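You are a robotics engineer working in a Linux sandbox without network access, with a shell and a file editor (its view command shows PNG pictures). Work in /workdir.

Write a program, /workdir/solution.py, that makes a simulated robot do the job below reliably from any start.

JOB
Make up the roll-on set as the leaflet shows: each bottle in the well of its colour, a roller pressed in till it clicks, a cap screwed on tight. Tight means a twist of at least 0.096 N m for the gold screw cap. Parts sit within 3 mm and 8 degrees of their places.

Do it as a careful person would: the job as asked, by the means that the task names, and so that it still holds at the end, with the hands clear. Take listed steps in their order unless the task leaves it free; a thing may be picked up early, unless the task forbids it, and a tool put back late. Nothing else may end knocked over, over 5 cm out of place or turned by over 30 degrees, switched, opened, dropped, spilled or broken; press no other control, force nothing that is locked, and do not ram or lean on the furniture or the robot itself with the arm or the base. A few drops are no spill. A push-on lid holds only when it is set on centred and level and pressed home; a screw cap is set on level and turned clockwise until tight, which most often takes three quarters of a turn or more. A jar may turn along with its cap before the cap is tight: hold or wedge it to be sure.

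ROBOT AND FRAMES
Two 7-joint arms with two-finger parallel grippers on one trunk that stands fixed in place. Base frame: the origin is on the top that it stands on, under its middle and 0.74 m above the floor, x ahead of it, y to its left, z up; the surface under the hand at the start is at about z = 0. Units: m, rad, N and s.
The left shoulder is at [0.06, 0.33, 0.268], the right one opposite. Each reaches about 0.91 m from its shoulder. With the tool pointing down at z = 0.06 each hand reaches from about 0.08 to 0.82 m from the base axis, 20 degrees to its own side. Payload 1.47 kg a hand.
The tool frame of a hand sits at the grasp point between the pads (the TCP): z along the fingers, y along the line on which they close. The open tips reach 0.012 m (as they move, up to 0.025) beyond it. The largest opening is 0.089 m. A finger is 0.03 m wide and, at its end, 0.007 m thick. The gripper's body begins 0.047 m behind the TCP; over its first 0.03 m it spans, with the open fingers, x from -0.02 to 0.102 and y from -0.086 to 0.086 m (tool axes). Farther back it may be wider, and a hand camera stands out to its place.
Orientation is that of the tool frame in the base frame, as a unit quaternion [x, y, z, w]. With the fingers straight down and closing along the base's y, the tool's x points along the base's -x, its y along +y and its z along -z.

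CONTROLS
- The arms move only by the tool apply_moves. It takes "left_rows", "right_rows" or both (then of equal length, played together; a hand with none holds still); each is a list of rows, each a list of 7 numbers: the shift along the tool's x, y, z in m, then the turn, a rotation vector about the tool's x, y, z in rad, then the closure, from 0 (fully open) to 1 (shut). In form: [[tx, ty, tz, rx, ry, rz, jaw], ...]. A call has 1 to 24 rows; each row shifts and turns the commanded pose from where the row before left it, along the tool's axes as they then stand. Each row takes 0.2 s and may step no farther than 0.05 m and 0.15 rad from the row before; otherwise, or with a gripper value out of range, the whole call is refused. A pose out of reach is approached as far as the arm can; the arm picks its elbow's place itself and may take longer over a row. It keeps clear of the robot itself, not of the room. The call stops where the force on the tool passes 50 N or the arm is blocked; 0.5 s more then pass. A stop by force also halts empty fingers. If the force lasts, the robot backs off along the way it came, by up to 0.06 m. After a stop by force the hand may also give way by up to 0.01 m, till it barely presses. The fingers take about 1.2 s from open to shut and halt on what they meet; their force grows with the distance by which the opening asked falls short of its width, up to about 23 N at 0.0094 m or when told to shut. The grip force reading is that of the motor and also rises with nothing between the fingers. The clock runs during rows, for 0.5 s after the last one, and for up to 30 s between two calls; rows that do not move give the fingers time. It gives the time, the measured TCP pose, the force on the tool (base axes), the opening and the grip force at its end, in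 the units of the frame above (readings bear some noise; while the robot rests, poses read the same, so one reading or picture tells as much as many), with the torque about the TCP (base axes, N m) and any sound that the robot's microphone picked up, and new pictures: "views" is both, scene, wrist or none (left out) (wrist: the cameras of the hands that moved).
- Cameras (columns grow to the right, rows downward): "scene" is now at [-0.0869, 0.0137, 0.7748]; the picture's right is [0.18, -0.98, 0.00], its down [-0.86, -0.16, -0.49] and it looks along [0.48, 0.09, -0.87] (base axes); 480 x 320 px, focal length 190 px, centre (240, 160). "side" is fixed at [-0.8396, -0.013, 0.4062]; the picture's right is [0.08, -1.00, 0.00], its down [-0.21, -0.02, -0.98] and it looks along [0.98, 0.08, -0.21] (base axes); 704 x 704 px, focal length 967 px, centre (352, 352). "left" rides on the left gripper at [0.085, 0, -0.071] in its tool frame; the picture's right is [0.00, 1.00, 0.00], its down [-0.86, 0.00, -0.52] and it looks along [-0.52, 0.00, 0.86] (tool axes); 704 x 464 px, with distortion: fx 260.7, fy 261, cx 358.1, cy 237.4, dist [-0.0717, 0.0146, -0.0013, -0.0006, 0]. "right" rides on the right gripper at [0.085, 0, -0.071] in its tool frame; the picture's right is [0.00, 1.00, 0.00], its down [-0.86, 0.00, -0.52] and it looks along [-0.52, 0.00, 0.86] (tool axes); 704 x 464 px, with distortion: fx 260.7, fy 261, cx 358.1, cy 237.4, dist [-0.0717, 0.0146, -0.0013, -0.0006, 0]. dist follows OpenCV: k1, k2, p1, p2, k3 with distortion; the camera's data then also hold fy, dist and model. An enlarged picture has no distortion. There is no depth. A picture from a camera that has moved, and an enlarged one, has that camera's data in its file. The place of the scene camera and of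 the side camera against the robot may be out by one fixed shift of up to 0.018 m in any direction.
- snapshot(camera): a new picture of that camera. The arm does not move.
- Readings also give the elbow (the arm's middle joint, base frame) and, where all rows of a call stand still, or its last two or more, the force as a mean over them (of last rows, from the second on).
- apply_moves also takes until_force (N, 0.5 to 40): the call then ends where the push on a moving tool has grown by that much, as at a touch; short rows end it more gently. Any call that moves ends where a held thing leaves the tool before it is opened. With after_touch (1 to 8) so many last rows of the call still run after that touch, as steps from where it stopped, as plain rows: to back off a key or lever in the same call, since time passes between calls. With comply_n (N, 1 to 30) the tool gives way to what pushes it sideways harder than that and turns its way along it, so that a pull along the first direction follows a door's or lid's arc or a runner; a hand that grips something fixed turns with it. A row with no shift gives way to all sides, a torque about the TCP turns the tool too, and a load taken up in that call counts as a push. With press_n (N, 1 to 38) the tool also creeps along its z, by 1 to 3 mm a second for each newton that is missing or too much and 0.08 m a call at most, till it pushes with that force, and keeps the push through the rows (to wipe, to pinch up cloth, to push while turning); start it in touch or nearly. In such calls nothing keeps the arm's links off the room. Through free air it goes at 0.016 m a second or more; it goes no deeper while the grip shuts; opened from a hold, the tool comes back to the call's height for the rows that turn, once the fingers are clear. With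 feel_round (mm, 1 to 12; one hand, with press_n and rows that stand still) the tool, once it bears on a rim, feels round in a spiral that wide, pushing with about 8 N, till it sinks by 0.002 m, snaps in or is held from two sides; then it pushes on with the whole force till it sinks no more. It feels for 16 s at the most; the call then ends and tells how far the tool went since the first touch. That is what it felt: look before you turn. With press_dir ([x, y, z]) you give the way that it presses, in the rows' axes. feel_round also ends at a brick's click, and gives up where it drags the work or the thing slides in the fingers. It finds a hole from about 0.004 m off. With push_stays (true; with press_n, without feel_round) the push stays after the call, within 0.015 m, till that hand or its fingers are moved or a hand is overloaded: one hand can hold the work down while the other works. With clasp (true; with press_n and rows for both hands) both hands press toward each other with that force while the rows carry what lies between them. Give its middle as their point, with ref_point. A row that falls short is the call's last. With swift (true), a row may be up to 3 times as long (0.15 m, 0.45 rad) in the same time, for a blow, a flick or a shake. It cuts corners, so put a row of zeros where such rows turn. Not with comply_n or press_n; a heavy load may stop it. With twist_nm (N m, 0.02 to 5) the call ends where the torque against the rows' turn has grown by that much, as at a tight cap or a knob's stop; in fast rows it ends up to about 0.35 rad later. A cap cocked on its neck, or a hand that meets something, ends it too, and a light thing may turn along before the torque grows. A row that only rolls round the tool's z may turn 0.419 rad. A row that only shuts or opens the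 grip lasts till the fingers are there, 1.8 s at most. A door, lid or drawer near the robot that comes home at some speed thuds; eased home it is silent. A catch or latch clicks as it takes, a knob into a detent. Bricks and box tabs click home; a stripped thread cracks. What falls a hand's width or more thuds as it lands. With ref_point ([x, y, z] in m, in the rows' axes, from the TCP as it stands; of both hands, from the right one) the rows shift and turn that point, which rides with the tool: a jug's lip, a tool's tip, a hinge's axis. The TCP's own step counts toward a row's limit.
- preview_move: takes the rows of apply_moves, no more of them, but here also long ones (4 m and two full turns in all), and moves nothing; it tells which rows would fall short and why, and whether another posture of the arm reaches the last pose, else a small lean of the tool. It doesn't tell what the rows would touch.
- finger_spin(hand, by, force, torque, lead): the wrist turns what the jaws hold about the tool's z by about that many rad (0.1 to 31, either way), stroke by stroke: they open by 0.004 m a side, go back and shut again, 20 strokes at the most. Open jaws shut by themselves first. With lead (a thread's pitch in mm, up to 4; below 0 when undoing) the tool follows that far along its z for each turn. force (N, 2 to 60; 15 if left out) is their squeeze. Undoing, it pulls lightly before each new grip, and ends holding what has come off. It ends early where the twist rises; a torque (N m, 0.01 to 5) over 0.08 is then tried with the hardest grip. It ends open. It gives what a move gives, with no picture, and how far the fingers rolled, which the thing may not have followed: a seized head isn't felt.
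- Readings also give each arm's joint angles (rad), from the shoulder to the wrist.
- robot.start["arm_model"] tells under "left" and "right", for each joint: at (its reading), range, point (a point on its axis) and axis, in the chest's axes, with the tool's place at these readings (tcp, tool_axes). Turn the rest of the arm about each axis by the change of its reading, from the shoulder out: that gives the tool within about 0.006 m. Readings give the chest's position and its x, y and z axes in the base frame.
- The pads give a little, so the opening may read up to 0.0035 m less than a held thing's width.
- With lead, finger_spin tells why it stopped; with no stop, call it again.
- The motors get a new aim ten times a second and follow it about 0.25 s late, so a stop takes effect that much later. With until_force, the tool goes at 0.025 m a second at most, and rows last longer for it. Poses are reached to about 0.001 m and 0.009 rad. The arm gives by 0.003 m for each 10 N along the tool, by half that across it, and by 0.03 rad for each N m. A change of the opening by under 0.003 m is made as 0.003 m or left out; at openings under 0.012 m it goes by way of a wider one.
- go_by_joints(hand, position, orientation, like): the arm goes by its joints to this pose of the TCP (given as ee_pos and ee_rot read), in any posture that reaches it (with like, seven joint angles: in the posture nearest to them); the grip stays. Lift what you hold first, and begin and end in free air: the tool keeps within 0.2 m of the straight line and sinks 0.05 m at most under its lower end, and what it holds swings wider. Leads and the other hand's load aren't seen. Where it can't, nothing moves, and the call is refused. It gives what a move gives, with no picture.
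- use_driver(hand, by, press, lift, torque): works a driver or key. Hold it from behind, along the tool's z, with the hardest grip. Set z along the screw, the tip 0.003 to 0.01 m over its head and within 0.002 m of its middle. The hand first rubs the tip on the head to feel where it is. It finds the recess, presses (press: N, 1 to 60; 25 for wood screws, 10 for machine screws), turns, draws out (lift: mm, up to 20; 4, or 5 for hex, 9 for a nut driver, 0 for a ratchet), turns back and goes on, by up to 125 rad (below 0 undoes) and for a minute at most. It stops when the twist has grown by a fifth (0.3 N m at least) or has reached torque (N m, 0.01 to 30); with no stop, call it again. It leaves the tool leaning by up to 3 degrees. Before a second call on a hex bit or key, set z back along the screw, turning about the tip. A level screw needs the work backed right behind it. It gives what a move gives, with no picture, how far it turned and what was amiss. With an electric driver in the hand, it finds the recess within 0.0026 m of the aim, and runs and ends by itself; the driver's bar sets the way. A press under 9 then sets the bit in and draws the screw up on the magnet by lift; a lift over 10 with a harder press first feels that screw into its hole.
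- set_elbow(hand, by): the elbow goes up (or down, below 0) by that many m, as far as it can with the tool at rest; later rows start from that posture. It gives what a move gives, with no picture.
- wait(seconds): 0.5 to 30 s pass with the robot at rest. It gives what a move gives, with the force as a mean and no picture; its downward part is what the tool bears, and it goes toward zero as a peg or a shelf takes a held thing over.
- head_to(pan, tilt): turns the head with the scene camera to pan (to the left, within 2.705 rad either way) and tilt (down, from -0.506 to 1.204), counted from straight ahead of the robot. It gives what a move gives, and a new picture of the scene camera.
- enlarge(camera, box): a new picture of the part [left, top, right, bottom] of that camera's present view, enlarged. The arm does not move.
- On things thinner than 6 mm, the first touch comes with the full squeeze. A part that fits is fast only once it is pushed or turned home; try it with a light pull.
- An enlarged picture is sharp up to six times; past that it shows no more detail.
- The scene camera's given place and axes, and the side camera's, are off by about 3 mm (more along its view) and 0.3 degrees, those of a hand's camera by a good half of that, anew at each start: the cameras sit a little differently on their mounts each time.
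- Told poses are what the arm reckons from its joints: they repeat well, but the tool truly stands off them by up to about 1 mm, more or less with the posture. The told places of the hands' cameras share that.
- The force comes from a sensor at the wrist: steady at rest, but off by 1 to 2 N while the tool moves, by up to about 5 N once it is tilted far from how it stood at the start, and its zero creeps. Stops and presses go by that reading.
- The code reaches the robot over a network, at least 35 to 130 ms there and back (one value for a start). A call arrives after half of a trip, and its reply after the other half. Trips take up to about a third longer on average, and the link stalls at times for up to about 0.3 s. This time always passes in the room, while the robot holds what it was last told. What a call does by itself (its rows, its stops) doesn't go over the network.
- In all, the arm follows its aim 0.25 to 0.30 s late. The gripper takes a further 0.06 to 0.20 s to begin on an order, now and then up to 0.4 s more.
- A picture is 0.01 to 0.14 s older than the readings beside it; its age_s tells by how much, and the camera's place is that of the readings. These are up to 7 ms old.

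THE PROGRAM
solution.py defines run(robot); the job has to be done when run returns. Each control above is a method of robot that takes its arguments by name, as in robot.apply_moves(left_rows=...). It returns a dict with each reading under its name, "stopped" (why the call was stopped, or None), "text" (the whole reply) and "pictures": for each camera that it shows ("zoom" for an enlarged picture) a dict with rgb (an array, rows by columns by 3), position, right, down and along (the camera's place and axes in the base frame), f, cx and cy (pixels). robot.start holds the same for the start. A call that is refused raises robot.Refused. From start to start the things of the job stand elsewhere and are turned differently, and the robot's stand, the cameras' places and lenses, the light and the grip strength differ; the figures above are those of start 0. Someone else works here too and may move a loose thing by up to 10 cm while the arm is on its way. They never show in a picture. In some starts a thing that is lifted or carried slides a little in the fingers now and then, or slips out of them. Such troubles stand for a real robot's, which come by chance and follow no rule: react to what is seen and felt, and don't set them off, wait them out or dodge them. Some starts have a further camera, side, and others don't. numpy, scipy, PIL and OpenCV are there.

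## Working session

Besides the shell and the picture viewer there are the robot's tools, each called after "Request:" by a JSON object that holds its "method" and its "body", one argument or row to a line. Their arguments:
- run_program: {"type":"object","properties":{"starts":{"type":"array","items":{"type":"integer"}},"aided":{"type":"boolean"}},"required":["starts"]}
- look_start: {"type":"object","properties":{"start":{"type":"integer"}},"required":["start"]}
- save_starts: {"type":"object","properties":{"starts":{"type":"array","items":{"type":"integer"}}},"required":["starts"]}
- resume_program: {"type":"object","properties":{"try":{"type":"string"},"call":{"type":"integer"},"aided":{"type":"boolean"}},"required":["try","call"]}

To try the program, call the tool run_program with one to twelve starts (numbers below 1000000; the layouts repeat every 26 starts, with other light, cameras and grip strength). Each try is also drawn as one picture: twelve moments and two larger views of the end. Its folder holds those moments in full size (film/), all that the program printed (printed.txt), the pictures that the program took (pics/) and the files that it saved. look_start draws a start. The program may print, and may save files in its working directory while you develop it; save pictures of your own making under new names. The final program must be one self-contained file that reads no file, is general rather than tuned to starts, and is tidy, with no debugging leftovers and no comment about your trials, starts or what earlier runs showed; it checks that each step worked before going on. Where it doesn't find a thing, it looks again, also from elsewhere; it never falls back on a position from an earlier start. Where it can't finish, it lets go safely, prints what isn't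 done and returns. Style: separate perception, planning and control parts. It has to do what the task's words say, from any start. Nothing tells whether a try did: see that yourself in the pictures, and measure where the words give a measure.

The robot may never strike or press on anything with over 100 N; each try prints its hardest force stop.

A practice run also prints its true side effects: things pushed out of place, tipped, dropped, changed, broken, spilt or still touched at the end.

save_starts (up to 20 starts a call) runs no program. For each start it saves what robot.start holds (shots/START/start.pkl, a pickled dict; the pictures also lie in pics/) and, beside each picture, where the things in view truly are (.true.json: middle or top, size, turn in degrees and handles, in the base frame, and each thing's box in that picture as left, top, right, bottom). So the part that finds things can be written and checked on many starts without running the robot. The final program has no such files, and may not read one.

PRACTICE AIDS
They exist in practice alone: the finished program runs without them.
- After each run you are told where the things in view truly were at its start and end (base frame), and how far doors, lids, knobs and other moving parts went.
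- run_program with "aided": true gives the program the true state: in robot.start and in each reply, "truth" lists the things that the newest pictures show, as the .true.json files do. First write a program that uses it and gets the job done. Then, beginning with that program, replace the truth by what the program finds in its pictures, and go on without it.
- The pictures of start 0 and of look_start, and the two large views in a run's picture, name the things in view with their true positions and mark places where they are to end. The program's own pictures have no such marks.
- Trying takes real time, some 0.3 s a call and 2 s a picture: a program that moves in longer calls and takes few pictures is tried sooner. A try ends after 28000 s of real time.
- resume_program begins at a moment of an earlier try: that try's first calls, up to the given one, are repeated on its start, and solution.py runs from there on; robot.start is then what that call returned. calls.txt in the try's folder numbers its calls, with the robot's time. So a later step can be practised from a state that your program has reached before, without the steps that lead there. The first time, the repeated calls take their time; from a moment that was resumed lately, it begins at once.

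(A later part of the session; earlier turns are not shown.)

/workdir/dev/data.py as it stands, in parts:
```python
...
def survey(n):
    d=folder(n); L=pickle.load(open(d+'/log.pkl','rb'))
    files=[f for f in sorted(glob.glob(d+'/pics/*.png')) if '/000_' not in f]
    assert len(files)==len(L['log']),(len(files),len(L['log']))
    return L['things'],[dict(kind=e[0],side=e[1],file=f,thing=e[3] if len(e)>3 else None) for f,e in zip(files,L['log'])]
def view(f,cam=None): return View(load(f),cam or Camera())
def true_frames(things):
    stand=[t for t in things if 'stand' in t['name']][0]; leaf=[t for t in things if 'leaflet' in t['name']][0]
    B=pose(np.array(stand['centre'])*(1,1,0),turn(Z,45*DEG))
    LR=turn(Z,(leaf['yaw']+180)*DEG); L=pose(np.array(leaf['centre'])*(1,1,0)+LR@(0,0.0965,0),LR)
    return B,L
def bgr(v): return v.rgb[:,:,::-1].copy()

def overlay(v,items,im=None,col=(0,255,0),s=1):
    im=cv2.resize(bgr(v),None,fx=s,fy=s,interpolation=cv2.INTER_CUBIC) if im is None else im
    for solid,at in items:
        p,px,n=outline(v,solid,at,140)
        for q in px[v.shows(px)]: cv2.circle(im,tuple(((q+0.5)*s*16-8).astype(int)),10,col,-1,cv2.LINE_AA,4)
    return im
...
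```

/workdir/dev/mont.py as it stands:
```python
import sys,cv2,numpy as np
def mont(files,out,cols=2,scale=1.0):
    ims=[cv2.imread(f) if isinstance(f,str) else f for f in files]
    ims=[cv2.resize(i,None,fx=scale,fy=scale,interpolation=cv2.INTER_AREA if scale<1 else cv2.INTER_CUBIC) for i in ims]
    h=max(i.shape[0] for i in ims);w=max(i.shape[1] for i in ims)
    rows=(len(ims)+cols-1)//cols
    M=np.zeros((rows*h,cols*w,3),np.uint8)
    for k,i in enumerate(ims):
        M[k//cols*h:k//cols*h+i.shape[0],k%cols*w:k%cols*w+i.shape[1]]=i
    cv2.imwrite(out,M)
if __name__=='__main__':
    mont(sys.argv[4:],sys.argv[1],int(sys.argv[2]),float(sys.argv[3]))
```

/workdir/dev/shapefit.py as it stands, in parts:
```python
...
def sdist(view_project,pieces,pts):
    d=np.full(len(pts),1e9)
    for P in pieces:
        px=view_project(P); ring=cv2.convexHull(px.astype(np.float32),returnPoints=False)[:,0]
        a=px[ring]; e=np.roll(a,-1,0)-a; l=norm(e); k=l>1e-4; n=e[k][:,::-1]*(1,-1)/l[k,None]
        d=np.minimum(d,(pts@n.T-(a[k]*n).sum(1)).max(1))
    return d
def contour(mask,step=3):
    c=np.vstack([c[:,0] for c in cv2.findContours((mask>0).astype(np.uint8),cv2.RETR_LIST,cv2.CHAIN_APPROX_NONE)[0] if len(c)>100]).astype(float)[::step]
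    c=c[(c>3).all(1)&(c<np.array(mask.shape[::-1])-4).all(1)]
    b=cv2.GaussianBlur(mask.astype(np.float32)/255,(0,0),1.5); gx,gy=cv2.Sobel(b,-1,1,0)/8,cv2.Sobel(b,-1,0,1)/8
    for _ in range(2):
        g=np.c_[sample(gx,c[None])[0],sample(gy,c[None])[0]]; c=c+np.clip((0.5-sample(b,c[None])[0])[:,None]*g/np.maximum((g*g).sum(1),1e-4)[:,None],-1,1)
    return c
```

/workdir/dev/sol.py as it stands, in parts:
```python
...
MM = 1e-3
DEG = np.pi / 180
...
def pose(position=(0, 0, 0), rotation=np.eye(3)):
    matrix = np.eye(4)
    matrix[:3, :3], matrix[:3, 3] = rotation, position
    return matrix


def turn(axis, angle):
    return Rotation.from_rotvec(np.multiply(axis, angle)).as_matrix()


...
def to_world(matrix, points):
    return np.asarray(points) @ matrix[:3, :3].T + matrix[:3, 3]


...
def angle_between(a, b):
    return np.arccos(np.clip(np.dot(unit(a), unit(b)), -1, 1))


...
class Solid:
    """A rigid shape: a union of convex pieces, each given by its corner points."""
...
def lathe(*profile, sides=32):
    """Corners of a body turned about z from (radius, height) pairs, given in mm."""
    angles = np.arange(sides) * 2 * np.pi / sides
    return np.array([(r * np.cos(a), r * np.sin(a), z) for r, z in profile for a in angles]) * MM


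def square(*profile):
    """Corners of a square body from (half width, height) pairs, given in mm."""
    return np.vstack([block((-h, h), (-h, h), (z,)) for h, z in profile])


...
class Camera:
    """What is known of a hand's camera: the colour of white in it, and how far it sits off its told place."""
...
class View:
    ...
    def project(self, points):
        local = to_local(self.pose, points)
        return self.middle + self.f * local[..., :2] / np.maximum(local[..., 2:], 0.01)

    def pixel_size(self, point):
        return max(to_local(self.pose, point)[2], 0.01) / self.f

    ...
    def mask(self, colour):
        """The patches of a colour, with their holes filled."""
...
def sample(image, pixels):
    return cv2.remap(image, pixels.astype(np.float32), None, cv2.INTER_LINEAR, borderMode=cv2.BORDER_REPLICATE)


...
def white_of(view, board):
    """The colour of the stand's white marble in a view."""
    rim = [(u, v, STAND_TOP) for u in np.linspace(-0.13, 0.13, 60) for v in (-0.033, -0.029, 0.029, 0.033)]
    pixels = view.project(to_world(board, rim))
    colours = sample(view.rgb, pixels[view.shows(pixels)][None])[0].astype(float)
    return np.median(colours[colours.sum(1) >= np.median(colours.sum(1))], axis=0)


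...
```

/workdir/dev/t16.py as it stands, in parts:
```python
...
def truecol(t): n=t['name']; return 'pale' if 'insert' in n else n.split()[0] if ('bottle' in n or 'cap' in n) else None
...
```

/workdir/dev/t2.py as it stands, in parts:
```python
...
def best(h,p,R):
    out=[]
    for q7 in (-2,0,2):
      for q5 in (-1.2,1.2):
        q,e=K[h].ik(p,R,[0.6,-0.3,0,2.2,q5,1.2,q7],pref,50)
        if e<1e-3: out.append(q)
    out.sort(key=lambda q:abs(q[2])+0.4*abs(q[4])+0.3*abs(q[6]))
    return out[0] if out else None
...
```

```bash
cd /workdir; cat dev/src/40_arm.py dev/src/60_control.py; cat dev/data.py dev/shapefit.py dev/t16.py
```

```text
# ======================================================================================
# PLANNING
# ======================================================================================

def about(axis, angles):
    """Rotations about y (axis 1) or z (axis 2), one for each angle."""
    angles = np.asarray(angles, float)
    i, j = (axis + 1) % 3, (axis + 2) % 3
    matrices = np.zeros(angles.shape + (3, 3))
    matrices[..., axis, axis] = 1
    matrices[..., i, i] = matrices[..., j, j] = np.cos(angles)
    matrices[..., j, i] = np.sin(angles)
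    matrices[..., i, j] = -np.sin(angles)
    return matrices


def wrapped(angles):
    return (angles + np.pi) % (2 * np.pi) - np.pi


class Arm:
    """Kinematics of one arm, whose joints turn about z, y, z, y, z, y, z when it stands upright."""

    LIMIT_MARGIN = np.array([0.2, 0.2, 0.2, 0.07, 0.2, 0.15, 0.12])
    LINK_RADII = np.array([0.095, 0.06, 0.065, 0.082, 0.06, 0.052, 0.052, 0.058, 0.048, 0.042])

    def __init__(self, model, chest):
        points, axes = np.array(model["point"]) + chest, unit(model["axis"])
        upright, tool = np.eye(4), pose(np.array(model["tcp"]) + chest, np.array(model["tool_axes"]).T)
        joints, self.signs = [], np.ones(7)
        for i, reading in enumerate(model["at"]):
            point, axis = to_world(upright, points[i]), upright[:3, :3] @ axes[i]
            joints.append(point)
            self.signs[i] = np.sign(axis[2 - i % 2])
            back = turn(axis, -reading)
            upright = pose(point - back @ point, back) @ upright
        tool = upright @ tool
        self.shoulder = joints[1]
        self.upper, self.fore, self.last = joints[3] - joints[1], joints[5] - joints[3], tool[:3, 3] - joints[5]
        self.tool_axes = np.round(tool[:3, :3])
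        self.low = np.array(model["range"])[:, 0] + self.LIMIT_MARGIN
        self.high = np.array(model["range"])[:, 1] - self.LIMIT_MARGIN
        self.foot = Body("arm foot", ARM_FOOT, pose(self.shoulder * (1, 1, 0)))

    def forward(self, postures):
        """Tool poses, and the centres of the spheres that cover the links, for joint angles."""
        q = np.atleast_2d(postures) * self.signs
        upper = about(2, q[:, 0]) @ about(1, q[:, 1]) @ about(2, q[:, 2])
        fore = upper @ about(1, q[:, 3])
        last = fore @ about(2, q[:, 4]) @ about(1, q[:, 5])
        elbow = self.shoulder + upper @ self.upper
        wrist = elbow + fore @ self.fore
        tools = np.tile(np.eye(4), (len(q), 1, 1))
        tools[:, :3, :3] = last @ about(2, q[:, 6]) @ self.tool_axes
        tools[:, :3, 3] = wrist + last @ self.last
        links = [self.shoulder + upper @ (self.upper * share) for share in ((0, 0, 0), (0, 0, 0.38), (0.4, 0, 0.68))]
        links += [elbow] + [wrist - fore @ (self.fore * (0, 0, share)) for share in (0.72, 0.48, 0.24, 0)]
        links += [wrist + last @ (self.last * share) for share in ((0.9, 0, 0.03), (1, 0, 0.26))]
        return tools, np.stack(links, axis=1)

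    def tool(self, posture):
        return self.forward(posture)[0][0]

    def postures(self, tool, step=0.04):
        """All postures that reach a tool pose, sampled along the last joint's range."""
        q7 = np.arange(-np.pi, np.pi, step)
        last = tool[:3, :3] @ self.tool_axes.T @ about(2, -q7)
        span = tool[:3, 3] - last @ self.last - self.shoulder
        lengths = norm(self.upper), norm(self.fore)
        bend = (norm(span) ** 2 - lengths[0] ** 2 - lengths[1] ** 2) / (2 * lengths[0] * lengths[1])
        straight = np.arctan2(self.upper[0], self.upper[2]) - np.arctan2(self.fore[0], self.fore[2])
        q4 = straight + np.arccos(np.clip(bend, -1, 1))
        in_fore = about(1, -q4) @ self.upper + self.fore
        in_last = np.einsum("nji,nj->ni", last, span)
        lean = in_fore[:, 2] / np.hypot(in_last[:, 0], in_last[:, 2])
        solvable = (np.abs(bend) < 0.97) & (np.abs(lean) < 1)
        found = []
        for wrist_side in (-1, 1):
            q6 = wrapped(wrist_side * np.arccos(np.clip(lean, -1, 1)) - np.arctan2(in_last[:, 0], in_last[:, 2]))
            turned = np.einsum("nij,nj->ni", about(1, q6), in_last)
            q5 = np.arctan2(in_fore[:, 1], in_fore[:, 0]) - np.arctan2(turned[:, 1], turned[:, 0])
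            upper = last @ about(1, -q6) @ about(2, -q5) @ about(1, -q4)
            for side in (-1, 1):
                q1 = np.arctan2(side * upper[:, 1, 2], side * upper[:, 0, 2])
                q2 = side * np.arccos(np.clip(upper[:, 2, 2], -1, 1))
                q3 = np.arctan2(side * upper[:, 2, 1], -side * upper[:, 2, 0])
                found.append(np.column_stack([q1, q2, q3, q4, wrapped(q5), q6, q7])[solvable])
        found = np.vstack(found) * self.signs
        return found[((found > self.low) & (found < self.high)).all(1)]

    def follow(self, posture, tool):
        """The posture that the arm slides into when its tool moves a short way to this pose."""
        posture = np.array(posture, float)
        for _ in range(6):
            tools = self.forward(np.vstack([posture, posture + 1e-4 * np.eye(7)]))[0]
            turns = Rotation.from_matrix(tool[:3, :3] @ tools[:, :3, :3].transpose(0, 2, 1)).as_rotvec()
            misses = np.hstack([tool[:3, 3] - tools[:, :3, 3], 0.3 * turns])
            slope = (misses[0] - misses[1:]).T / 1e-4
            posture += slope.T @ np.linalg.solve(slope @ slope.T + 1e-4 * np.eye(6), misses[0])
        in_range = (posture > self.low - 0.7 * self.LIMIT_MARGIN) & (posture < self.high + 0.7 * self.LIMIT_MARGIN)
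        return posture if in_range.all() and norm(misses[0]) < MM else None


def awkwardness(postures):
    """How far postures are from the plain one with the elbow up and the wrist unturned."""
    q = np.abs(postures)
    return 0.8 * q[..., 2] ** 2 + 0.12 * q[..., 4] ** 2 + 0.3 * np.maximum(q[..., 1] - 0.9, 0) ** 2


def travel(start, postures):
    """A measure of the time and the sweep that it takes to go from one posture to others."""
    change = np.abs(postures - start)
    return 0.4 * change.max(-1) + 0.12 * change[..., :6].sum(-1)


def hand_spheres(opening, fine=False):
    """Spheres (x, y, z, radius) that cover the gripper; `fine` gives the fingers as surface points."""
    half, tip = opening / 2 / MM, tip_reach(opening) / MM
    spheres = [(0, y, z, r) for y in (-28, 0, 28) for z, r in ((-68, 25), (-95, 30))]
    spheres += [(0, -12, -132, 38), (0, 12, -132, 38), (-38, 0, -86, 22), (-38, 0, -105, 22),
                (87, 0, -73, 21), (62, 0, -98, 13)]
    finger = [(0, half + 11, tip - 45, 15), (0, half + 26, tip - 62, 13), (0, half + 33, tip - 80, 13)]
    if fine:
        finger += [(x, half + y, tip - z, 0) for x in np.linspace(-15, 15, 7) for y in (0, 7.5)
                   for z in ((0 if abs(x) < 15 else 2), 6, 12, 19, 27, 36)]
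        finger += [(x, half + 10.5, tip - z, 4.5) for x in (-3.5, 3.5) for z in (12, 18, 25, 32)]
    else:
        finger += [(x, half + 4, tip - z, 10) for x in (-8, 8) for z in (7, 24)]
    spheres += [(x, side * y, z, r) for x, y, z, r in finger for side in (-1, 1)]
    return np.array(spheres) * MM


def cover(body):
    """Spheres (x, y, z, radius) that cover a part."""
    radius, half_length = norm(body.solid.corners[:, :2]).max(), body.solid.high[2]
    heights = np.linspace(-1, 1, 3) * (half_length - 0.6 * radius)
    return np.column_stack([to_world(body.pose, np.outer(heights, Z)), np.full(3, 1.1 * radius)])


def placed(tools, spheres):
    """Centres of the tool's spheres for each tool pose."""
    return spheres[:, :3] @ tools[:, :3, :3].transpose(0, 2, 1) + tools[:, None, :3, 3]


def gaps_to(bodies, centres, radii, horizon=0.06):
    """For each row of spheres, its least distance from the bodies, up to the horizon."""
    gaps = np.full(len(centres), horizon)
    low, high = centres.min((0, 1)), centres.max((0, 1))
    middle, extent = (low + high)[None] / 2, norm(high - low) / 2 + np.max(radii) + horizon
    for body in bodies:
        if len(centres) and body.distance(middle)[0] < extent:
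            gaps = np.minimum(gaps, (body.distance(centres) - radii).min(-1))
    return gaps


def gaps_between(centres, radii, others, other_radii):
    """For each row of spheres, its least distance from the other spheres."""
    squared = (centres ** 2).sum(-1)[..., None] + (others ** 2).sum(-1)[..., None, :]
    distances = np.sqrt(np.maximum(squared - 2 * centres @ np.swapaxes(others, -1, -2), 0))
    return (distances - radii[:, None] - other_radii).min((1, 2))


class Space:
    """The room that one arm has, with the things about it and the other arm at rest."""

    def __init__(self, arm, spheres, bodies, other=None):
        self.arm, self.spheres, self.bodies, self.other = arm, spheres, bodies, other

    def occupied(self, posture):
        """Centres and radii of the spheres that cover the arm and its hand."""
        tools, links = self.arm.forward(posture)
        return np.vstack([links[0], placed(tools, self.spheres)[0]]), np.r_[Arm.LINK_RADII, self.spheres[:, 3]]

    def gaps(self, postures, with_hand=True):
        """The clearance of each posture; without the hand, only the hand's to the robot counts."""
        tools, links = self.arm.forward(postures)
        hand, hand_radii, link_radii = placed(tools, self.spheres), self.spheres[:, 3], Arm.LINK_RADII
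        outer, outer_radii = np.hstack([links[:, 6:], hand]), np.r_[link_radii[6:], hand_radii]
        gaps = [gaps_to(self.bodies, links[:, 2:], link_radii[2:]),
                gaps_to([self.arm.foot], outer, outer_radii),
                gaps_between(hand, hand_radii, links[:, :6], link_radii[:6])]
        if with_hand:
            gaps.append(gaps_to(self.bodies, hand, hand_radii))
        if self.other is not None:
            gaps.append(gaps_between(links, link_radii, *self.other) - 0.01)
            if with_hand:
                gaps.append(gaps_between(hand, hand_radii, *self.other))
        return np.min(gaps, axis=0)

    def best_posture(self, tool, start, margin=0.012, then=()):
        """The cheapest clear posture for a tool pose from which the tool can go on straight to `then`."""
        postures = self.arm.postures(tool)
        if not len(postures):
            return None, np.inf
        costs = awkwardness(postures) + travel(start, postures)
        order = np.argsort(costs)[:160]
        postures, gaps = postures[order], self.gaps(postures[order], with_hand=False)
        costs = np.where(gaps > margin, costs[order] + 30 * np.maximum(0.04 - gaps, 0), np.inf)
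        for i in np.argsort(costs)[:24:4]:
            if np.isfinite(costs[i]) and all(self.leads_to(postures[i], goal, margin) for goal in then):
                return postures[i], costs[i]
        return None, np.inf

    def leads_to(self, posture, tool, margin):
        end = self.arm.follow(posture, tool)
        return end is not None and self.gaps(end, with_hand=False)[0] > margin / 2

    def free(self, a, b, margin):
        """Whether the joints can turn evenly from a to b, clear of things and near the straight line."""
        count = int(np.abs(b - a).max() / 0.03) + 3
        postures = np.linspace(a, b, count)
        tips = self.arm.forward(postures)[0][:, :3, 3]
        if norm(tips - np.linspace(tips[0], tips[-1], count)).max() > 0.15:
            return False
        if tips[:, 2].min() < min(tips[0, 2], tips[-1, 2]) - 0.035:
            return False
        gaps = self.gaps(postures)
        from_start, from_end = norm(tips - tips[0]), norm(tips - tips[-1])
        needed = np.minimum(margin, np.minimum(gaps[0] + 0.1 * from_start, gaps[-1] + 0.1 * from_end) - 0.002)
        return bool((gaps >= needed).all())

    def path(self, start, goal, margin=0.018):
        """Postures to pass on the way to the goal, found by growing a tree from each end."""
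        if self.free(start, goal, margin):
            return [goal]
        random = np.random.default_rng(0)
        raised = [self.arm.follow(q, shifted(self.arm.tool(q), rise * Z))
                  for rise in (0.05, 0.12) for q in (start, goal)]
        samples = [q for q in raised if q is not None]
        trees = [[[start]], [[goal]]]
        for attempt in range(400):
            spread = 0.25 + attempt / 400
            sample = start + random.random(7) * (goal - start) + random.normal(0, spread, 7)
            sample = samples[attempt] if attempt < len(samples) else np.clip(sample, self.arm.low, self.arm.high)
            if self.gaps(sample)[0] < margin:
                continue
            reached = []
            for tree in trees:
                nearest = sorted(tree, key=lambda branch: travel(branch[-1], sample))[:2]
                branch = next((b + [sample] for b in nearest if self.free(b[-1], sample, margin)), None)
                if branch:
                    tree.append(branch)
                    reached.append(branch)
            if len(reached) == 2:
                return self.shortened(reached[0] + reached[1][-2::-1], margin)
        return None

    def shortened(self, postures, margin):
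        kept, i = [], 0
        while i < len(postures) - 1:
            i = next(j for j in range(len(postures) - 1, i, -1)
                     if j == i + 1 or self.free(postures[i], postures[j], margin))
            kept.append(postures[i])
        return kept


# ======================================================================================
# CONTROL
# ======================================================================================

class Trouble(Exception):
    """A step did not work out."""


class Hand:
    """One arm with its gripper and its camera."""

    def __init__(self, robot, side):
        self.robot, self.side = robot, side
        self.arm = Arm(robot.start["arm_model"][side], np.array(robot.start["chest position"]))
        self.lens = robot.start["pictures"][side]
        self.camera = Camera()
        self.read(robot.start)
        self.aim, self.asked_opening = self.pose, FULL_OPENING
        self.load = None

    def read(self, reply):
        self.pose = pose(reply[f"{self.side}_ee_pos"], Rotation.from_quat(reply[f"{self.side}_ee_rot"]).as_matrix())
        self.posture = np.array(reply[f"{self.side}_joint angles"])
        self.opening = reply[f"{self.side}_opening"]
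        self.force = np.array(reply[f"{self.side}_ft_force"])
        self.moment = np.array(reply[f"{self.side}_moment"])
        return reply

    def go(self, posture, tool=None):
        """Turn the joints evenly to a posture; `tool` is its exact tool pose where that matters."""
        tool = self.arm.tool(posture) if tool is None else tool
        try:
            reply = self.read(self.robot.go_by_joints(
                hand=self.side, position=tool[:3, 3].tolist(), like=posture.tolist(),
                orientation=Rotation.from_matrix(tool[:3, :3]).as_quat().tolist()))
        except self.robot.Refused as refusal:
            raise Trouble(f"the {self.side} arm refused a move: {refusal}")
        self.settle(reply, tool)
        if reply["stopped"]:
            raise Trouble(f"the {self.side} arm was stopped: {reply['stopped']}")

    def settle(self, reply, aim):
        self.aim = self.pose if reply["stopped"] else aim

    def rows(self, goal, step):
        turning = rotation_between(self.aim, goal)
        shift = goal[:3, 3] - self.aim[:3, 3]
        count = int(min(24, max(norm(shift) / step, norm(turning) / 0.12) + 1))
        stages = [between(self.aim, goal, i / count) for i in range(count)]
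        return [[*(shift / count @ stage[:3, :3]), *(turning / count), self.closure] for stage in stages]

    @property
    def closure(self):
        return float(np.clip(1 - self.asked_opening / FULL_OPENING, 0, 1))

    def play(self, rows, **options):
        rows = np.array(rows, float).tolist()
        return self.read(self.robot.apply_moves(**{f"{self.side}_rows": rows}, **options))

    def slide(self, goal, step=0.025, **options):
        """Move the tool straight to a pose, and tell whether it got there without a stop."""
        reply = self.play(self.rows(goal, step), **options)
        self.settle(reply, goal)
        return not reply["stopped"]

    def grip(self, opening):
        self.asked_opening = opening
        self.play([[0, 0, 0, 0, 0, 0, self.closure]])

    def look(self):
        return View(self.robot.snapshot(camera=self.side)["pictures"][self.side], self.camera)

    def zoom(self, point, radius):
        """An enlarged picture of the ball about a point."""
        local = to_local(self.pose @ CAMERA_MOUNT, point)
        lens, (height, width) = self.lens, self.lens["rgb"].shape[:2]
        plane = local[:2] / max(local[2], 0.01)
        squared = min(plane @ plane, 3.0)
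        pixel = (lens["cx"], lens["cy"]) + lens["f"] * plane * (1 + lens["dist"][0] * squared + lens["dist"][1] * squared ** 2)
        half = np.clip(lens["f"] * radius * np.sqrt(1 + squared) / max(local[2], 0.01) / height, 1 / 12, 0.49)
        half = half * np.array([width, height])
        pixel = np.clip(pixel, half, (width, height) - half)
        box = np.r_[pixel - half, pixel + half].round().astype(int).tolist()
        return View(self.robot.enlarge(camera=self.side, box=box)["pictures"]["zoom"], self.camera)


import sys,glob,json,pickle; sys.path.insert(0,'/workdir/dev')
from sol import *
from vtools import load
from mont import mont
np.set_printoptions(precision=4,suppress=True,linewidth=200)
def folder(n): return [f for f in sorted(glob.glob(f'/workdir/runs/0*_start{n}')) if f.split('/')[-1][:3] in ('009','010','011')][0]
def survey(n):
    d=folder(n); L=pickle.load(open(d+'/log.pkl','rb'))
    files=[f for f in sorted(glob.glob(d+'/pics/*.png')) if '/000_' not in f]
    assert len(files)==len(L['log']),(len(files),len(L['log']))
    return L['things'],[dict(kind=e[0],side=e[1],file=f,thing=e[3] if len(e)>3 else None) for f,e in zip(files,L['log'])]
def view(f,cam=None): return View(load(f),cam or Camera())
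def true_frames(things):
    stand=[t for t in things if 'stand' in t['name']][0]; leaf=[t for t in things if 'leaflet' in t['name']][0]
    B=pose(np.array(stand['centre'])*(1,1,0),turn(Z,45*DEG))
    LR=turn(Z,(leaf['yaw']+180)*DEG); L=pose(np.array(leaf['centre'])*(1,1,0)+LR@(0,0.0965,0),LR)
    return B,L
def bgr(v): return v.rgb[:,:,::-1].copy()

def overlay(v,items,im=None,col=(0,255,0),s=1):
    im=cv2.resize(bgr(v),None,fx=s,fy=s,interpolation=cv2.INTER_CUBIC) if im is None else im
    for solid,at in items:
        p,px,n=outline(v,solid,at,140)
        for q in px[v.shows(px)]: cv2.circle(im,tuple(((q+0.5)*s*16-8).astype(int)),10,col,-1,cv2.LINE_AA,4)
    return im
PAINT={'red':(0,0,255),'green':(0,255,0),'blue':(255,0,0),'purple':(255,0,255),'gold':(0,255,255),'pale':(255,255,255),'black':(90,90,0)}
def painted(v):
    im=bgr(v)//3
    for c in ('pale','black','gold','red','green','blue','purple'): im[v.mask(c)>0]=PAINT[c]
    return im
from data import *
from scipy.optimize import least_squares
def sdist(view_project,pieces,pts):
    d=np.full(len(pts),1e9)
    for P in pieces:
        px=view_project(P); ring=cv2.convexHull(px.astype(np.float32),returnPoints=False)[:,0]
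        a=px[ring]; e=np.roll(a,-1,0)-a; l=norm(e); k=l>1e-4; n=e[k][:,::-1]*(1,-1)/l[k,None]
        d=np.minimum(d,(pts@n.T-(a[k]*n).sum(1)).max(1))
    return d
def contour(mask,step=3):
    c=np.vstack([c[:,0] for c in cv2.findContours((mask>0).astype(np.uint8),cv2.RETR_LIST,cv2.CHAIN_APPROX_NONE)[0] if len(c)>100]).astype(float)[::step]
    c=c[(c>3).all(1)&(c<np.array(mask.shape[::-1])-4).all(1)]
    b=cv2.GaussianBlur(mask.astype(np.float32)/255,(0,0),1.5); gx,gy=cv2.Sobel(b,-1,1,0)/8,cv2.Sobel(b,-1,0,1)/8
    for _ in range(2):
        g=np.c_[sample(gx,c[None])[0],sample(gy,c[None])[0]]; c=c+np.clip((0.5-sample(b,c[None])[0])[:,None]*g/np.maximum((g*g).sum(1),1e-4)[:,None],-1,1)
    return c
from data import *
import time,multiprocessing
cv2.setNumThreads(1)
def truecol(t): n=t['name']; return 'pale' if 'insert' in n else n.split()[0] if ('bottle' in n or 'cap' in n) else None
def one(n):
    T,S=survey(n); B,L=true_frames(T); t0=time.time()
    wide=[e for e in S if e['kind']=='wide']
    cams={e['side']:Camera(white_of(view(e['file']),B)) for e in wide[:2]}
    for e in S:
        if e['kind']=='fingers': cams[e['side']].offset=camera_offset(view(e['file'],cams[e['side']]),e['thing'])[0]
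    st=[]
    for e in S:
        if e['kind']=='wide': st.append((view(e['file'],cams[e['side']]),[]))
        elif e['kind']=='zoom': st[-1][1].append(view(e['file'],cams[e['side']]))
    V=[w for w,_ in st]
    board,wells=find_stand(V[0]); board=refine_stand(V,board,wells); lf=find_leaflet(V,board)
    out=['== %d leaf %s'%(n,lf and (to_local(L,lf.centre)[:2]*1e3).round(1))]
    lf=lf or Body('l',LEAFLET,L)
    pan=pickle.load(open(f'/workdir/shots/{n}/start.pkl','rb'))['head pan, tilt'][0]
    known=[Body('stand',FURNITURE['stand'],board),lf,Body('mast',MAST,pose(rotation=turn(Z,pan)))]+[Body('f',ARM_FOOT,pose((0.06,s*0.33,0))) for s in (-1,1)]
    parts=[]; tried=0; rec=[]
    for w,_ in st:
        for rep in range(2):
          for colour,px in spots(w,board,known+parts):
            if w.covered([p for p in parts if p.colour==colour])[int(px[1]),int(px[0])]: continue
            place=w.on_level(px,0.02)
            views=[min(zs,key=lambda z:norm(z.project(place)-z.size/2)) for _,zs in st]
            f=identify(colour,w,px,views); tried+=1
            if f is None: 
                if rep==0: out.append('   nozoom %s %s'%(colour,place.round(3)))
                continue
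            if f.share>0.4 and all(norm(p.centre-f.pose[:3,3])>0.012 for p in parts): parts.append(Part(colour,f.pose)); parts[-1].fit=f; parts[-1].views=[v for v in views if v.shows(v.project(place), 0.02 / v.pixel_size(place))]
            elif rep==0: out.append('   rejected %s %s %s'%(colour,place.round(3),np.round(f.shares,2)))
    for t in T:
        c=truecol(t)
        if not c: continue
        cand=[p for p in parts if p.colour==c and norm(p.centre-t['centre'])<0.012]
        if not cand: out.append('   MISSING %s %s'%(t['name'],t['centre'])); continue
        p=cand[0]; parts.remove(p); e=(p.centre-t['centre'])*1e3; tilt=angle_between(p.axis,Z)/DEG
        dt=tilt-t['tilt'] if c!='gold' or abs(tilt-t['tilt'])<abs(180-tilt-t['tilt']) else 180-tilt-t['tilt']
        ev=[mouth_evidence(v,p.pose) for v in p.views] if c=='gold' else []
        rec.append((n,c,e,dt,p.fit.share,p.pose,t,ev))
        if norm(e)>3.5 or abs(dt)>6 or p.fit.share<0.5: out.append('   off %s %s %s tilt %.0f/%d %s'%(c,t['centre'],e.round(1),tilt,t['tilt'],np.round(p.fit.shares,2)))
    for p in parts: out.append('   EXTRA %s %s %s'%(p.name,p.centre.round(3),np.round(p.fit.shares,2)))
    out[0]+=' tried %d %.1fs'%(tried,time.time()-t0)
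    return out,rec
if __name__=='__main__':
    R=[]
    for out,rec in multiprocessing.Pool(2).imap(one,[int(a) for a in sys.argv[1:]] or range(26)): print('\n'.join(out)); R+=rec
    pickle.dump(R,open('fits.pkl','wb'))
    for k in (BOTTLES,ROLLERS,CAPS):
        r=[x for x in R if KIND_OF_COLOUR[x[1]] is k]; E=np.array([x[2] for x in r]); print(k.name,len(r),E.mean(0),E.std(0),'tilt',np.std([x[3] for x in r]).round(1),'share',np.percentile([x[4] for x in r],[0,10,50]))
```

```bash
cd /workdir; head -40 layouts.txt; cat dev/g1.py; cat dev/build.sh; cat dev/mont.py; ls runs
```

```text
2.3.5 1.16.1 4.12.0 12.3.0
== start 0 side
   blue roll-on bottle    [0.506, 0.377, 0.042] [0.028, 0.028, 0.066] -155.0 0 
   gold screw cap         [0.114, -0.066, 0.022] [0.026, 0.026, 0.032] -118.0 90 
   gold screw cap         [0.139, 0.074, 0.016] [0.026, 0.026, 0.032] 107.0 180 
   gold screw cap         [0.587, 0.378, 0.022] [0.026, 0.026, 0.032] 45.0 90 
   gold screw cap         [0.603, 0.307, 0.022] [0.026, 0.026, 0.032] -43.0 90 
   green roll-on bottle   [0.197, -0.107, 0.042] [0.028, 0.028, 0.066] 68.0 0 
   marble oil stand       [0.339, 0.134, 0.024] [0.27, 0.076, 0.03] -135.0 0 
   purple roll-on bottle  [0.515, 0.125, 0.014] [0.028, 0.028, 0.066] -111.0 90 
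   red roll-on bottle     [0.392, 0.03, 0.014] [0.028, 0.028, 0.066] 139.0 90 
   roll-on board          [0.339, 0.134, 0.011] [0.72, 0.15, 0.021] -135.0 0 
   roll-on set leaflet    [0.556, -0.018, 0.133] [0.42, 0.193, 0.265] -134.0 0 
   roller ball insert     [0.168, -0.159, 0.008] [0.018, 0.018, 0.024] -6.0 100 
   roller ball insert     [0.317, -0.034, 0.009] [0.018, 0.018, 0.024] -140.0 101 
   roller ball insert     [0.393, 0.312, 0.009] [0.018, 0.018, 0.024] -177.0 83 
   roller ball insert     [0.55, 0.215, 0.008] [0.018, 0.018, 0.024] 30.0 100 
== start 1 side
   blue roll-on bottle    [0.513, 0.301, 0.042] [0.028, 0.028, 0.066] 129.0 0 
   gold screw cap         [0.104, -0.075, 0.022] [0.026, 0.026, 0.032] 168.0 90 
   gold screw cap         [0.166, -0.033, 0.022] [0.026, 0.026, 0.032] -163.0 90 
   gold screw cap         [0.411, 0.432, 0.013] [0.026, 0.026, 0.032] 102.0 90 
   gold screw cap         [0.442, 0.447, 0.013] [0.026, 0.026, 0.032] 177.0 90 
   green roll-on bottle   [0.222, -0.079, 0.042] [0.028, 0.028, 0.066] -36.0 0 
   marble oil stand       [0.339, 0.134, 0.024] [0.27, 0.076, 0.03] -135.0 0 
   purple roll-on bottle  [0.502, 0.24, 0.042] [0.028, 0.028, 0.066] -123.0 0 
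   red roll-on bottle     [0.233, -0.007, 0.042] [0.028, 0.028, 0.066] 20.0 0 
   roll-on board          [0.339, 0.134, 0.011] [0.72, 0.15, 0.021] -135.0 0 
   roll-on set leaflet    [0.466, -0.033, 0.133] [0.42, 0.193, 0.265] -136.0 0 
   roller ball insert     [0.11, -0.215, 0.009] [0.018, 0.018, 0.024] -56.0 101 
   roller ball insert     [0.29, -0.015, 0.017] [0.018, 0.018, 0.024] -78.0 102 
   roller ball insert     [0.448, 0.26, 0.017] [0.018, 0.018, 0.024] -25.0 100 
   roller ball insert     [0.558, 0.397, 0.017] [0.018, 0.018, 0.024] -53.0 100 
== start 2 side
   blue roll-on bottle    [0.562, 0.387, 0.042] [0.028, 0.028, 0.066] 25.0 0 
   gold screw cap         [0.015, -0.156, 0.013] [0.026, 0.026, 0.032] 35.0 90 
   gold screw cap         [0.284, -0.155, 0.013] [0.026, 0.026, 0.032] -39.0 90 
   gold screw cap         [0.291, 0.292, 0.013] [0.026, 0.026, 0.032] -30.0 90 
   gold screw cap         [0.351, 0.323, 0.013] [0.026, 0.026, 0.032] 12.0 90 
   green roll-on bottle   [0.113, 0.078, 0.014] [0.028, 0.028, 0.066] -73.0 90 
import pickle, time
np.set_printoptions(precision=4,suppress=True,linewidth=200)
def run(robot):
    truth=robot.start['truth']
    things=truth['things'] if isinstance(truth,dict) else truth
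    stand=[t for t in things if 'stand' in t['name']][0]
    leaf=[t for t in things if 'leaflet' in t['name']][0]
    B=pose(np.array(stand['centre'])*(1,1,0),turn(Z,45*DEG))
    LR=turn(Z,(leaf['yaw']+180)*DEG); L=pose(np.array(leaf['centre'])*(1,1,0)+LR@(0,0.0965,0),LR)
    bodies=[Body(n,s,B) for n,s in FURNITURE.items()]+[Body('leaflet',LEAFLET,L),Body('mast',MAST,pose(rotation=turn(Z,robot.start['head pan, tilt'][0])))]
    H={s:Hand(robot,s) for s in ('left','right')}
    parts=[t for t in things if any(k in t['name'] for k in ('bottle','cap','insert'))]
    if len(parts)!=12: print(len(parts),'parts')
    log=[]
    def space(s):
        o=H['left' if s=='right' else 'right']
        return Space(H[s].arm,hand_spheres(FULL_OPENING),bodies,Space(o.arm,hand_spheres(FULL_OPENING),[]).occupied(o.posture))
    for side,u,v,sign in (('left',0.2,0.045,1),('right',-0.18,0.045,1),('left',0.17,-0.05,-1),('right',-0.15,-0.05,-1)):
        h=H[side]
        G=B@pose((u,v,0.32),frame(-Z,sign*Y))
        S=space(side); q,c=S.best_posture(G,h.posture)
        if q is None: print('no posture',side,u,v); continue
        path=S.path(h.posture,q)
        if path is None: print('no path',side,u,v); continue
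        try:
            for p in path: h.go(p)
        except Trouble as e: print(e); continue

        wide=h.look(); log.append(('wide',side,wide.__dict__))
        for t in parts:
            c=np.array(t['centre']); pu=to_local(B,c)[0]
            if pu*u>-0.004 and wide.shows(wide.project(c),5):
                z=h.zoom(c,0.05); log.append(('zoom',side,z.__dict__,t))
    for s,h in H.items():
        z=h.zoom(to_world(h.pose,(0,0,0)),0.06); log.append(('fingers',s,z.__dict__,h.opening))
    pickle.dump({'things':things,'log':[(*e[:2],{k:v for k,v in e[2].items() if k!='rgb'},*e[3:]) for e in log]},open('log.pkl','wb'))
#!/bin/bash
# usage: build.sh [extra dev files appended]
cd /workdir; cat dev/src/*.py > dev/sol.py; cat dev/sol.py "$@" > solution.py
import sys,cv2,numpy as np
def mont(files,out,cols=2,scale=1.0):
    ims=[cv2.imread(f) if isinstance(f,str) else f for f in files]
    ims=[cv2.resize(i,None,fx=scale,fy=scale,interpolation=cv2.INTER_AREA if scale<1 else cv2.INTER_CUBIC) for i in ims]
    h=max(i.shape[0] for i in ims);w=max(i.shape[1] for i in ims)
    rows=(len(ims)+cols-1)//cols
    M=np.zeros((rows*h,cols*w,3),np.uint8)
    for k,i in enumerate(ims):
        M[k//cols*h:k//cols*h+i.shape[0],k%cols*w:k%cols*w+i.shape[1]]=i
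    cv2.imwrite(out,M)
if __name__=='__main__':
    mont(sys.argv[4:],sys.argv[1],int(sys.argv[2]),float(sys.argv[3]))
002_start1
004_start0
005_start0
006_start0
007_start0
008_start0
009_start0
009_start1
010_start10
010_start11
010_start12
010_start13
010_start2
010_start3
010_start4
010_start5
010_start6
010_start7
010_start8
010_start9
011_start14
011_start15
011_start16
011_start17
011_start18
011_start19
011_start20
011_start21
011_start22
011_start23
011_start24
011_start25
```

```bash
cd /workdir/dev; cat > t17.py <<'E'
from data import *
ims=[cv2.imread(f) for f in [glob.glob('/workdir/runs/005_start0/pics/%03d_*.png'%i)[0] for i in (24,29,30,31)]]
cv2.imwrite('m1.png',np.vstack([np.hstack(ims[:2]),np.hstack(ims[2:])]))
print([i.shape for i in ims])
E
python t17.py
```

```text
[(461, 704, 3), (461, 704, 3), (461, 704, 3), (461, 704, 3)]
```

View /workdir/dev/m1.png

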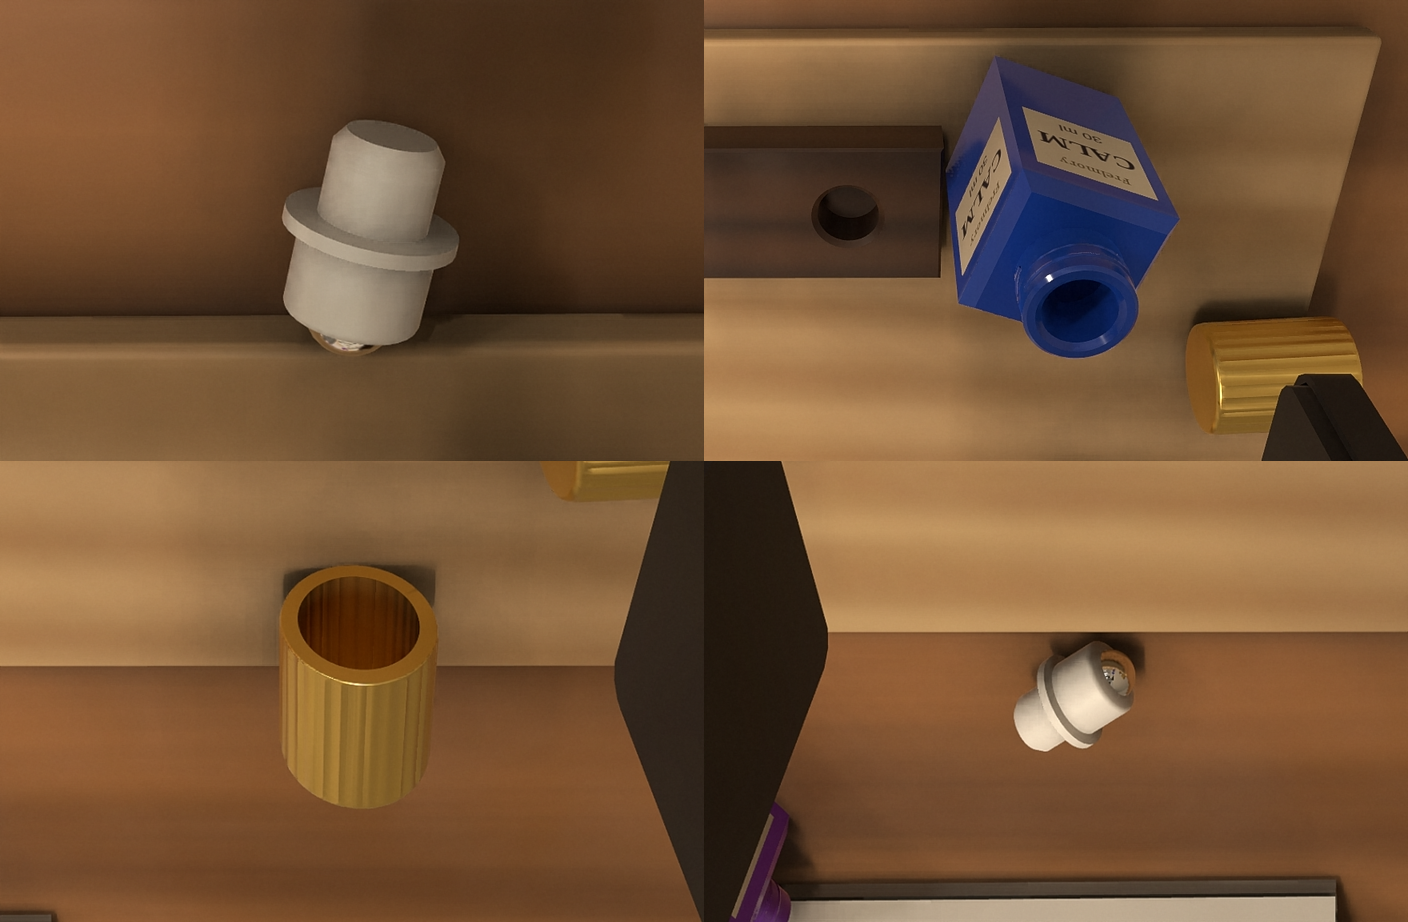

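```bash
cd /workdir/dev; cat > t18.py <<'E'
from shapefit import *
P=lambda i:glob.glob('/workdir/runs/005_start0/pics/%03d_*.png'%i)[0]
T,S=survey(0); B,L=true_frames(T)
white=white_of(view([e for e in S if e['kind']=='wide'][0]['file']),B)
cam=Camera(white)
def roller(d): return [lathe((d[0],-12),(d[1],-12+d[2]),(d[1],d[3])),lathe((9,d[3]),(9,d[4])),lathe((d[5],d[4]),(d[5],d[6]-d[7]),(d[5]-d[8],d[6]))]
def bottle(d): return [square((14,-33),(14,d[0]),(d[1],d[2])),lathe((d[3],d[0]),(d[3],32.5),(d[3]-.5,33))]
def cap(d): return [lathe((d[0],-16),(d[0],16-d[1]),(d[0]-d[1],16))]
ims=[]
for i,col,c,shape,d0,tilts in ((24,'pale',(0.393,0.312,0.009),roller,[4.6,5.5,1.5,-3,-1.5,7,8.5,1,1],[83]),(31,'pale',(0.55,0.215,0.008),roller,[4.6,5.5,1.5,-3,-1.5,7,8.5,1,1],[100]),(29,'blue',(0.506,0.377,0.042),bottle,[19.5,11,22.5,8.8],[0]),(30,'gold',(0.603,0.307,0.022),cap,[13,0.5],[90])):
    v=view(P(i),cam); m=v.mask(col); n,lab=cv2.connectedComponents(m); px=v.project(np.array(c)).astype(int); m=(lab==lab[px[1],px[0]]).astype(np.uint8)*255
    pts=contour(m); best=None
    for yaw in range(0,360,30):
        g=pose(c,turn(Z,yaw*DEG)@turn(Y,tilts[0]*DEG))
        def at(x): return pose(g[:3,3]+x[:3]*MM,turn(x[3:6],DEG)@g[:3,:3])
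        def res(x): 
            a=at(x); return np.r_[sdist(lambda Q:v.project(to_world(a,Q)),shape(x[6:]),pts)/3,x[:3]/2,(angle_between(a[:3,2],Z)/DEG-tilts[0])*2,x[3:6]/100,(x[6:]-d0)/2]
        r=least_squares(res,np.r_[np.zeros(6),d0],loss='soft_l1',f_scale=0.5,max_nfev=25,diff_step=None,x_scale=1.0)
        if best is None or r.cost<best[0]: best=(r.cost,r.x,at(r.x))
    print(i,round(best[0],1),best[1][:3].round(1),best[1][6:].round(2),angle_between(best[2][:3,2],Z)/DEG)
    im=overlay(v,[(Solid(*shape(best[1][6:])),best[2])]); 
    for p in pts: im[int(round(p[1])),int(round(p[0]))]=(0,0,255)
    ims.append(im)
mont(ims,'m1.png')
E
python t18.py
```

```text
24 12.5 [ 2.  -0.4 -0.4] [ 4.56  5.66  1.62 -2.77 -1.52  7.16 10.57  3.22  5.18] 82.96398115838697
31 31.0 [ 3.3  0.4 -0.4] [ 4.36  5.7   2.56 -2.45 -2.45  7.16  8.45  5.    4.89] 100.05118619464619
29 395.1 [ 3.8  0.1 -3.7] [17.67 11.93 22.54  9.85] 4.659848094300266
30 3.5 [ 1.2  1.1 -1. ] [12.45 -0.49] 89.86210794232625
```

View /workdir/dev/m1.png

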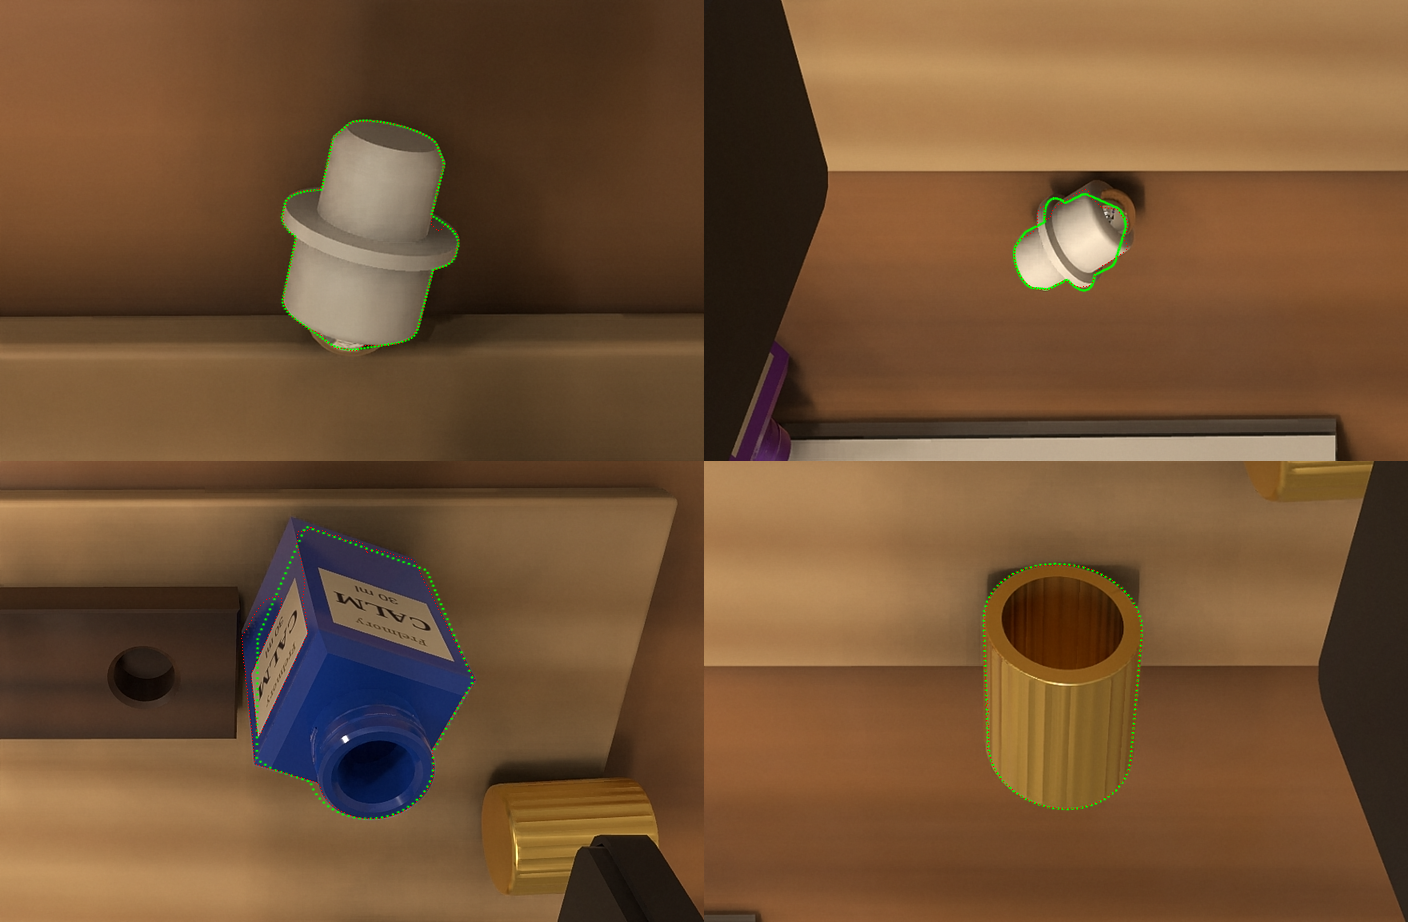

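```bash
cd /workdir/dev; cat > t19.py <<'E'
from data import *
from t16 import truecol
import random
kind=sys.argv[1]; random.seed(int(sys.argv[2]))
ims=[]
for n in random.sample(range(26),15):
    T,S=survey(n); B,L=true_frames(T)
    wide=[e for e in S if e['kind']=='wide']
    cams={e['side']:Camera(white_of(view(e['file']),B)) for e in wide[:2]}
    Zs=[e for e in S if e['kind']=='zoom' and kind in e['thing']['name']]
    for e in random.sample(Zs,2):
        v=view(e['file'],cams[e['side']]); c=truecol(e['thing']); m=v.mask(c); im=bgr(v)
        cv2.drawContours(im,cv2.findContours(m,cv2.RETR_LIST,cv2.CHAIN_APPROX_NONE)[0],-1,(0,255,0),1)
        p=v.project(np.array(e['thing']['centre'])); r={'bottle':0.042,'insert':0.02,'cap':0.026}[kind]/v.pixel_size(np.array(e['thing']['centre']))
        s=115/r; im=cv2.warpAffine(im,np.array([[s,0,115-s*p[0]],[0,s,115-s*p[1]]]),(230,230),flags=cv2.INTER_AREA)
        cv2.putText(im,'%d'%n,(3,14),0,0.5,(255,255,255)); ims.append(im)
mont(ims,sys.argv[3],6)
E
python t19.py bottle 0 m1.png; python t19.py insert 1 m2.png
```

```text
(no output)
```

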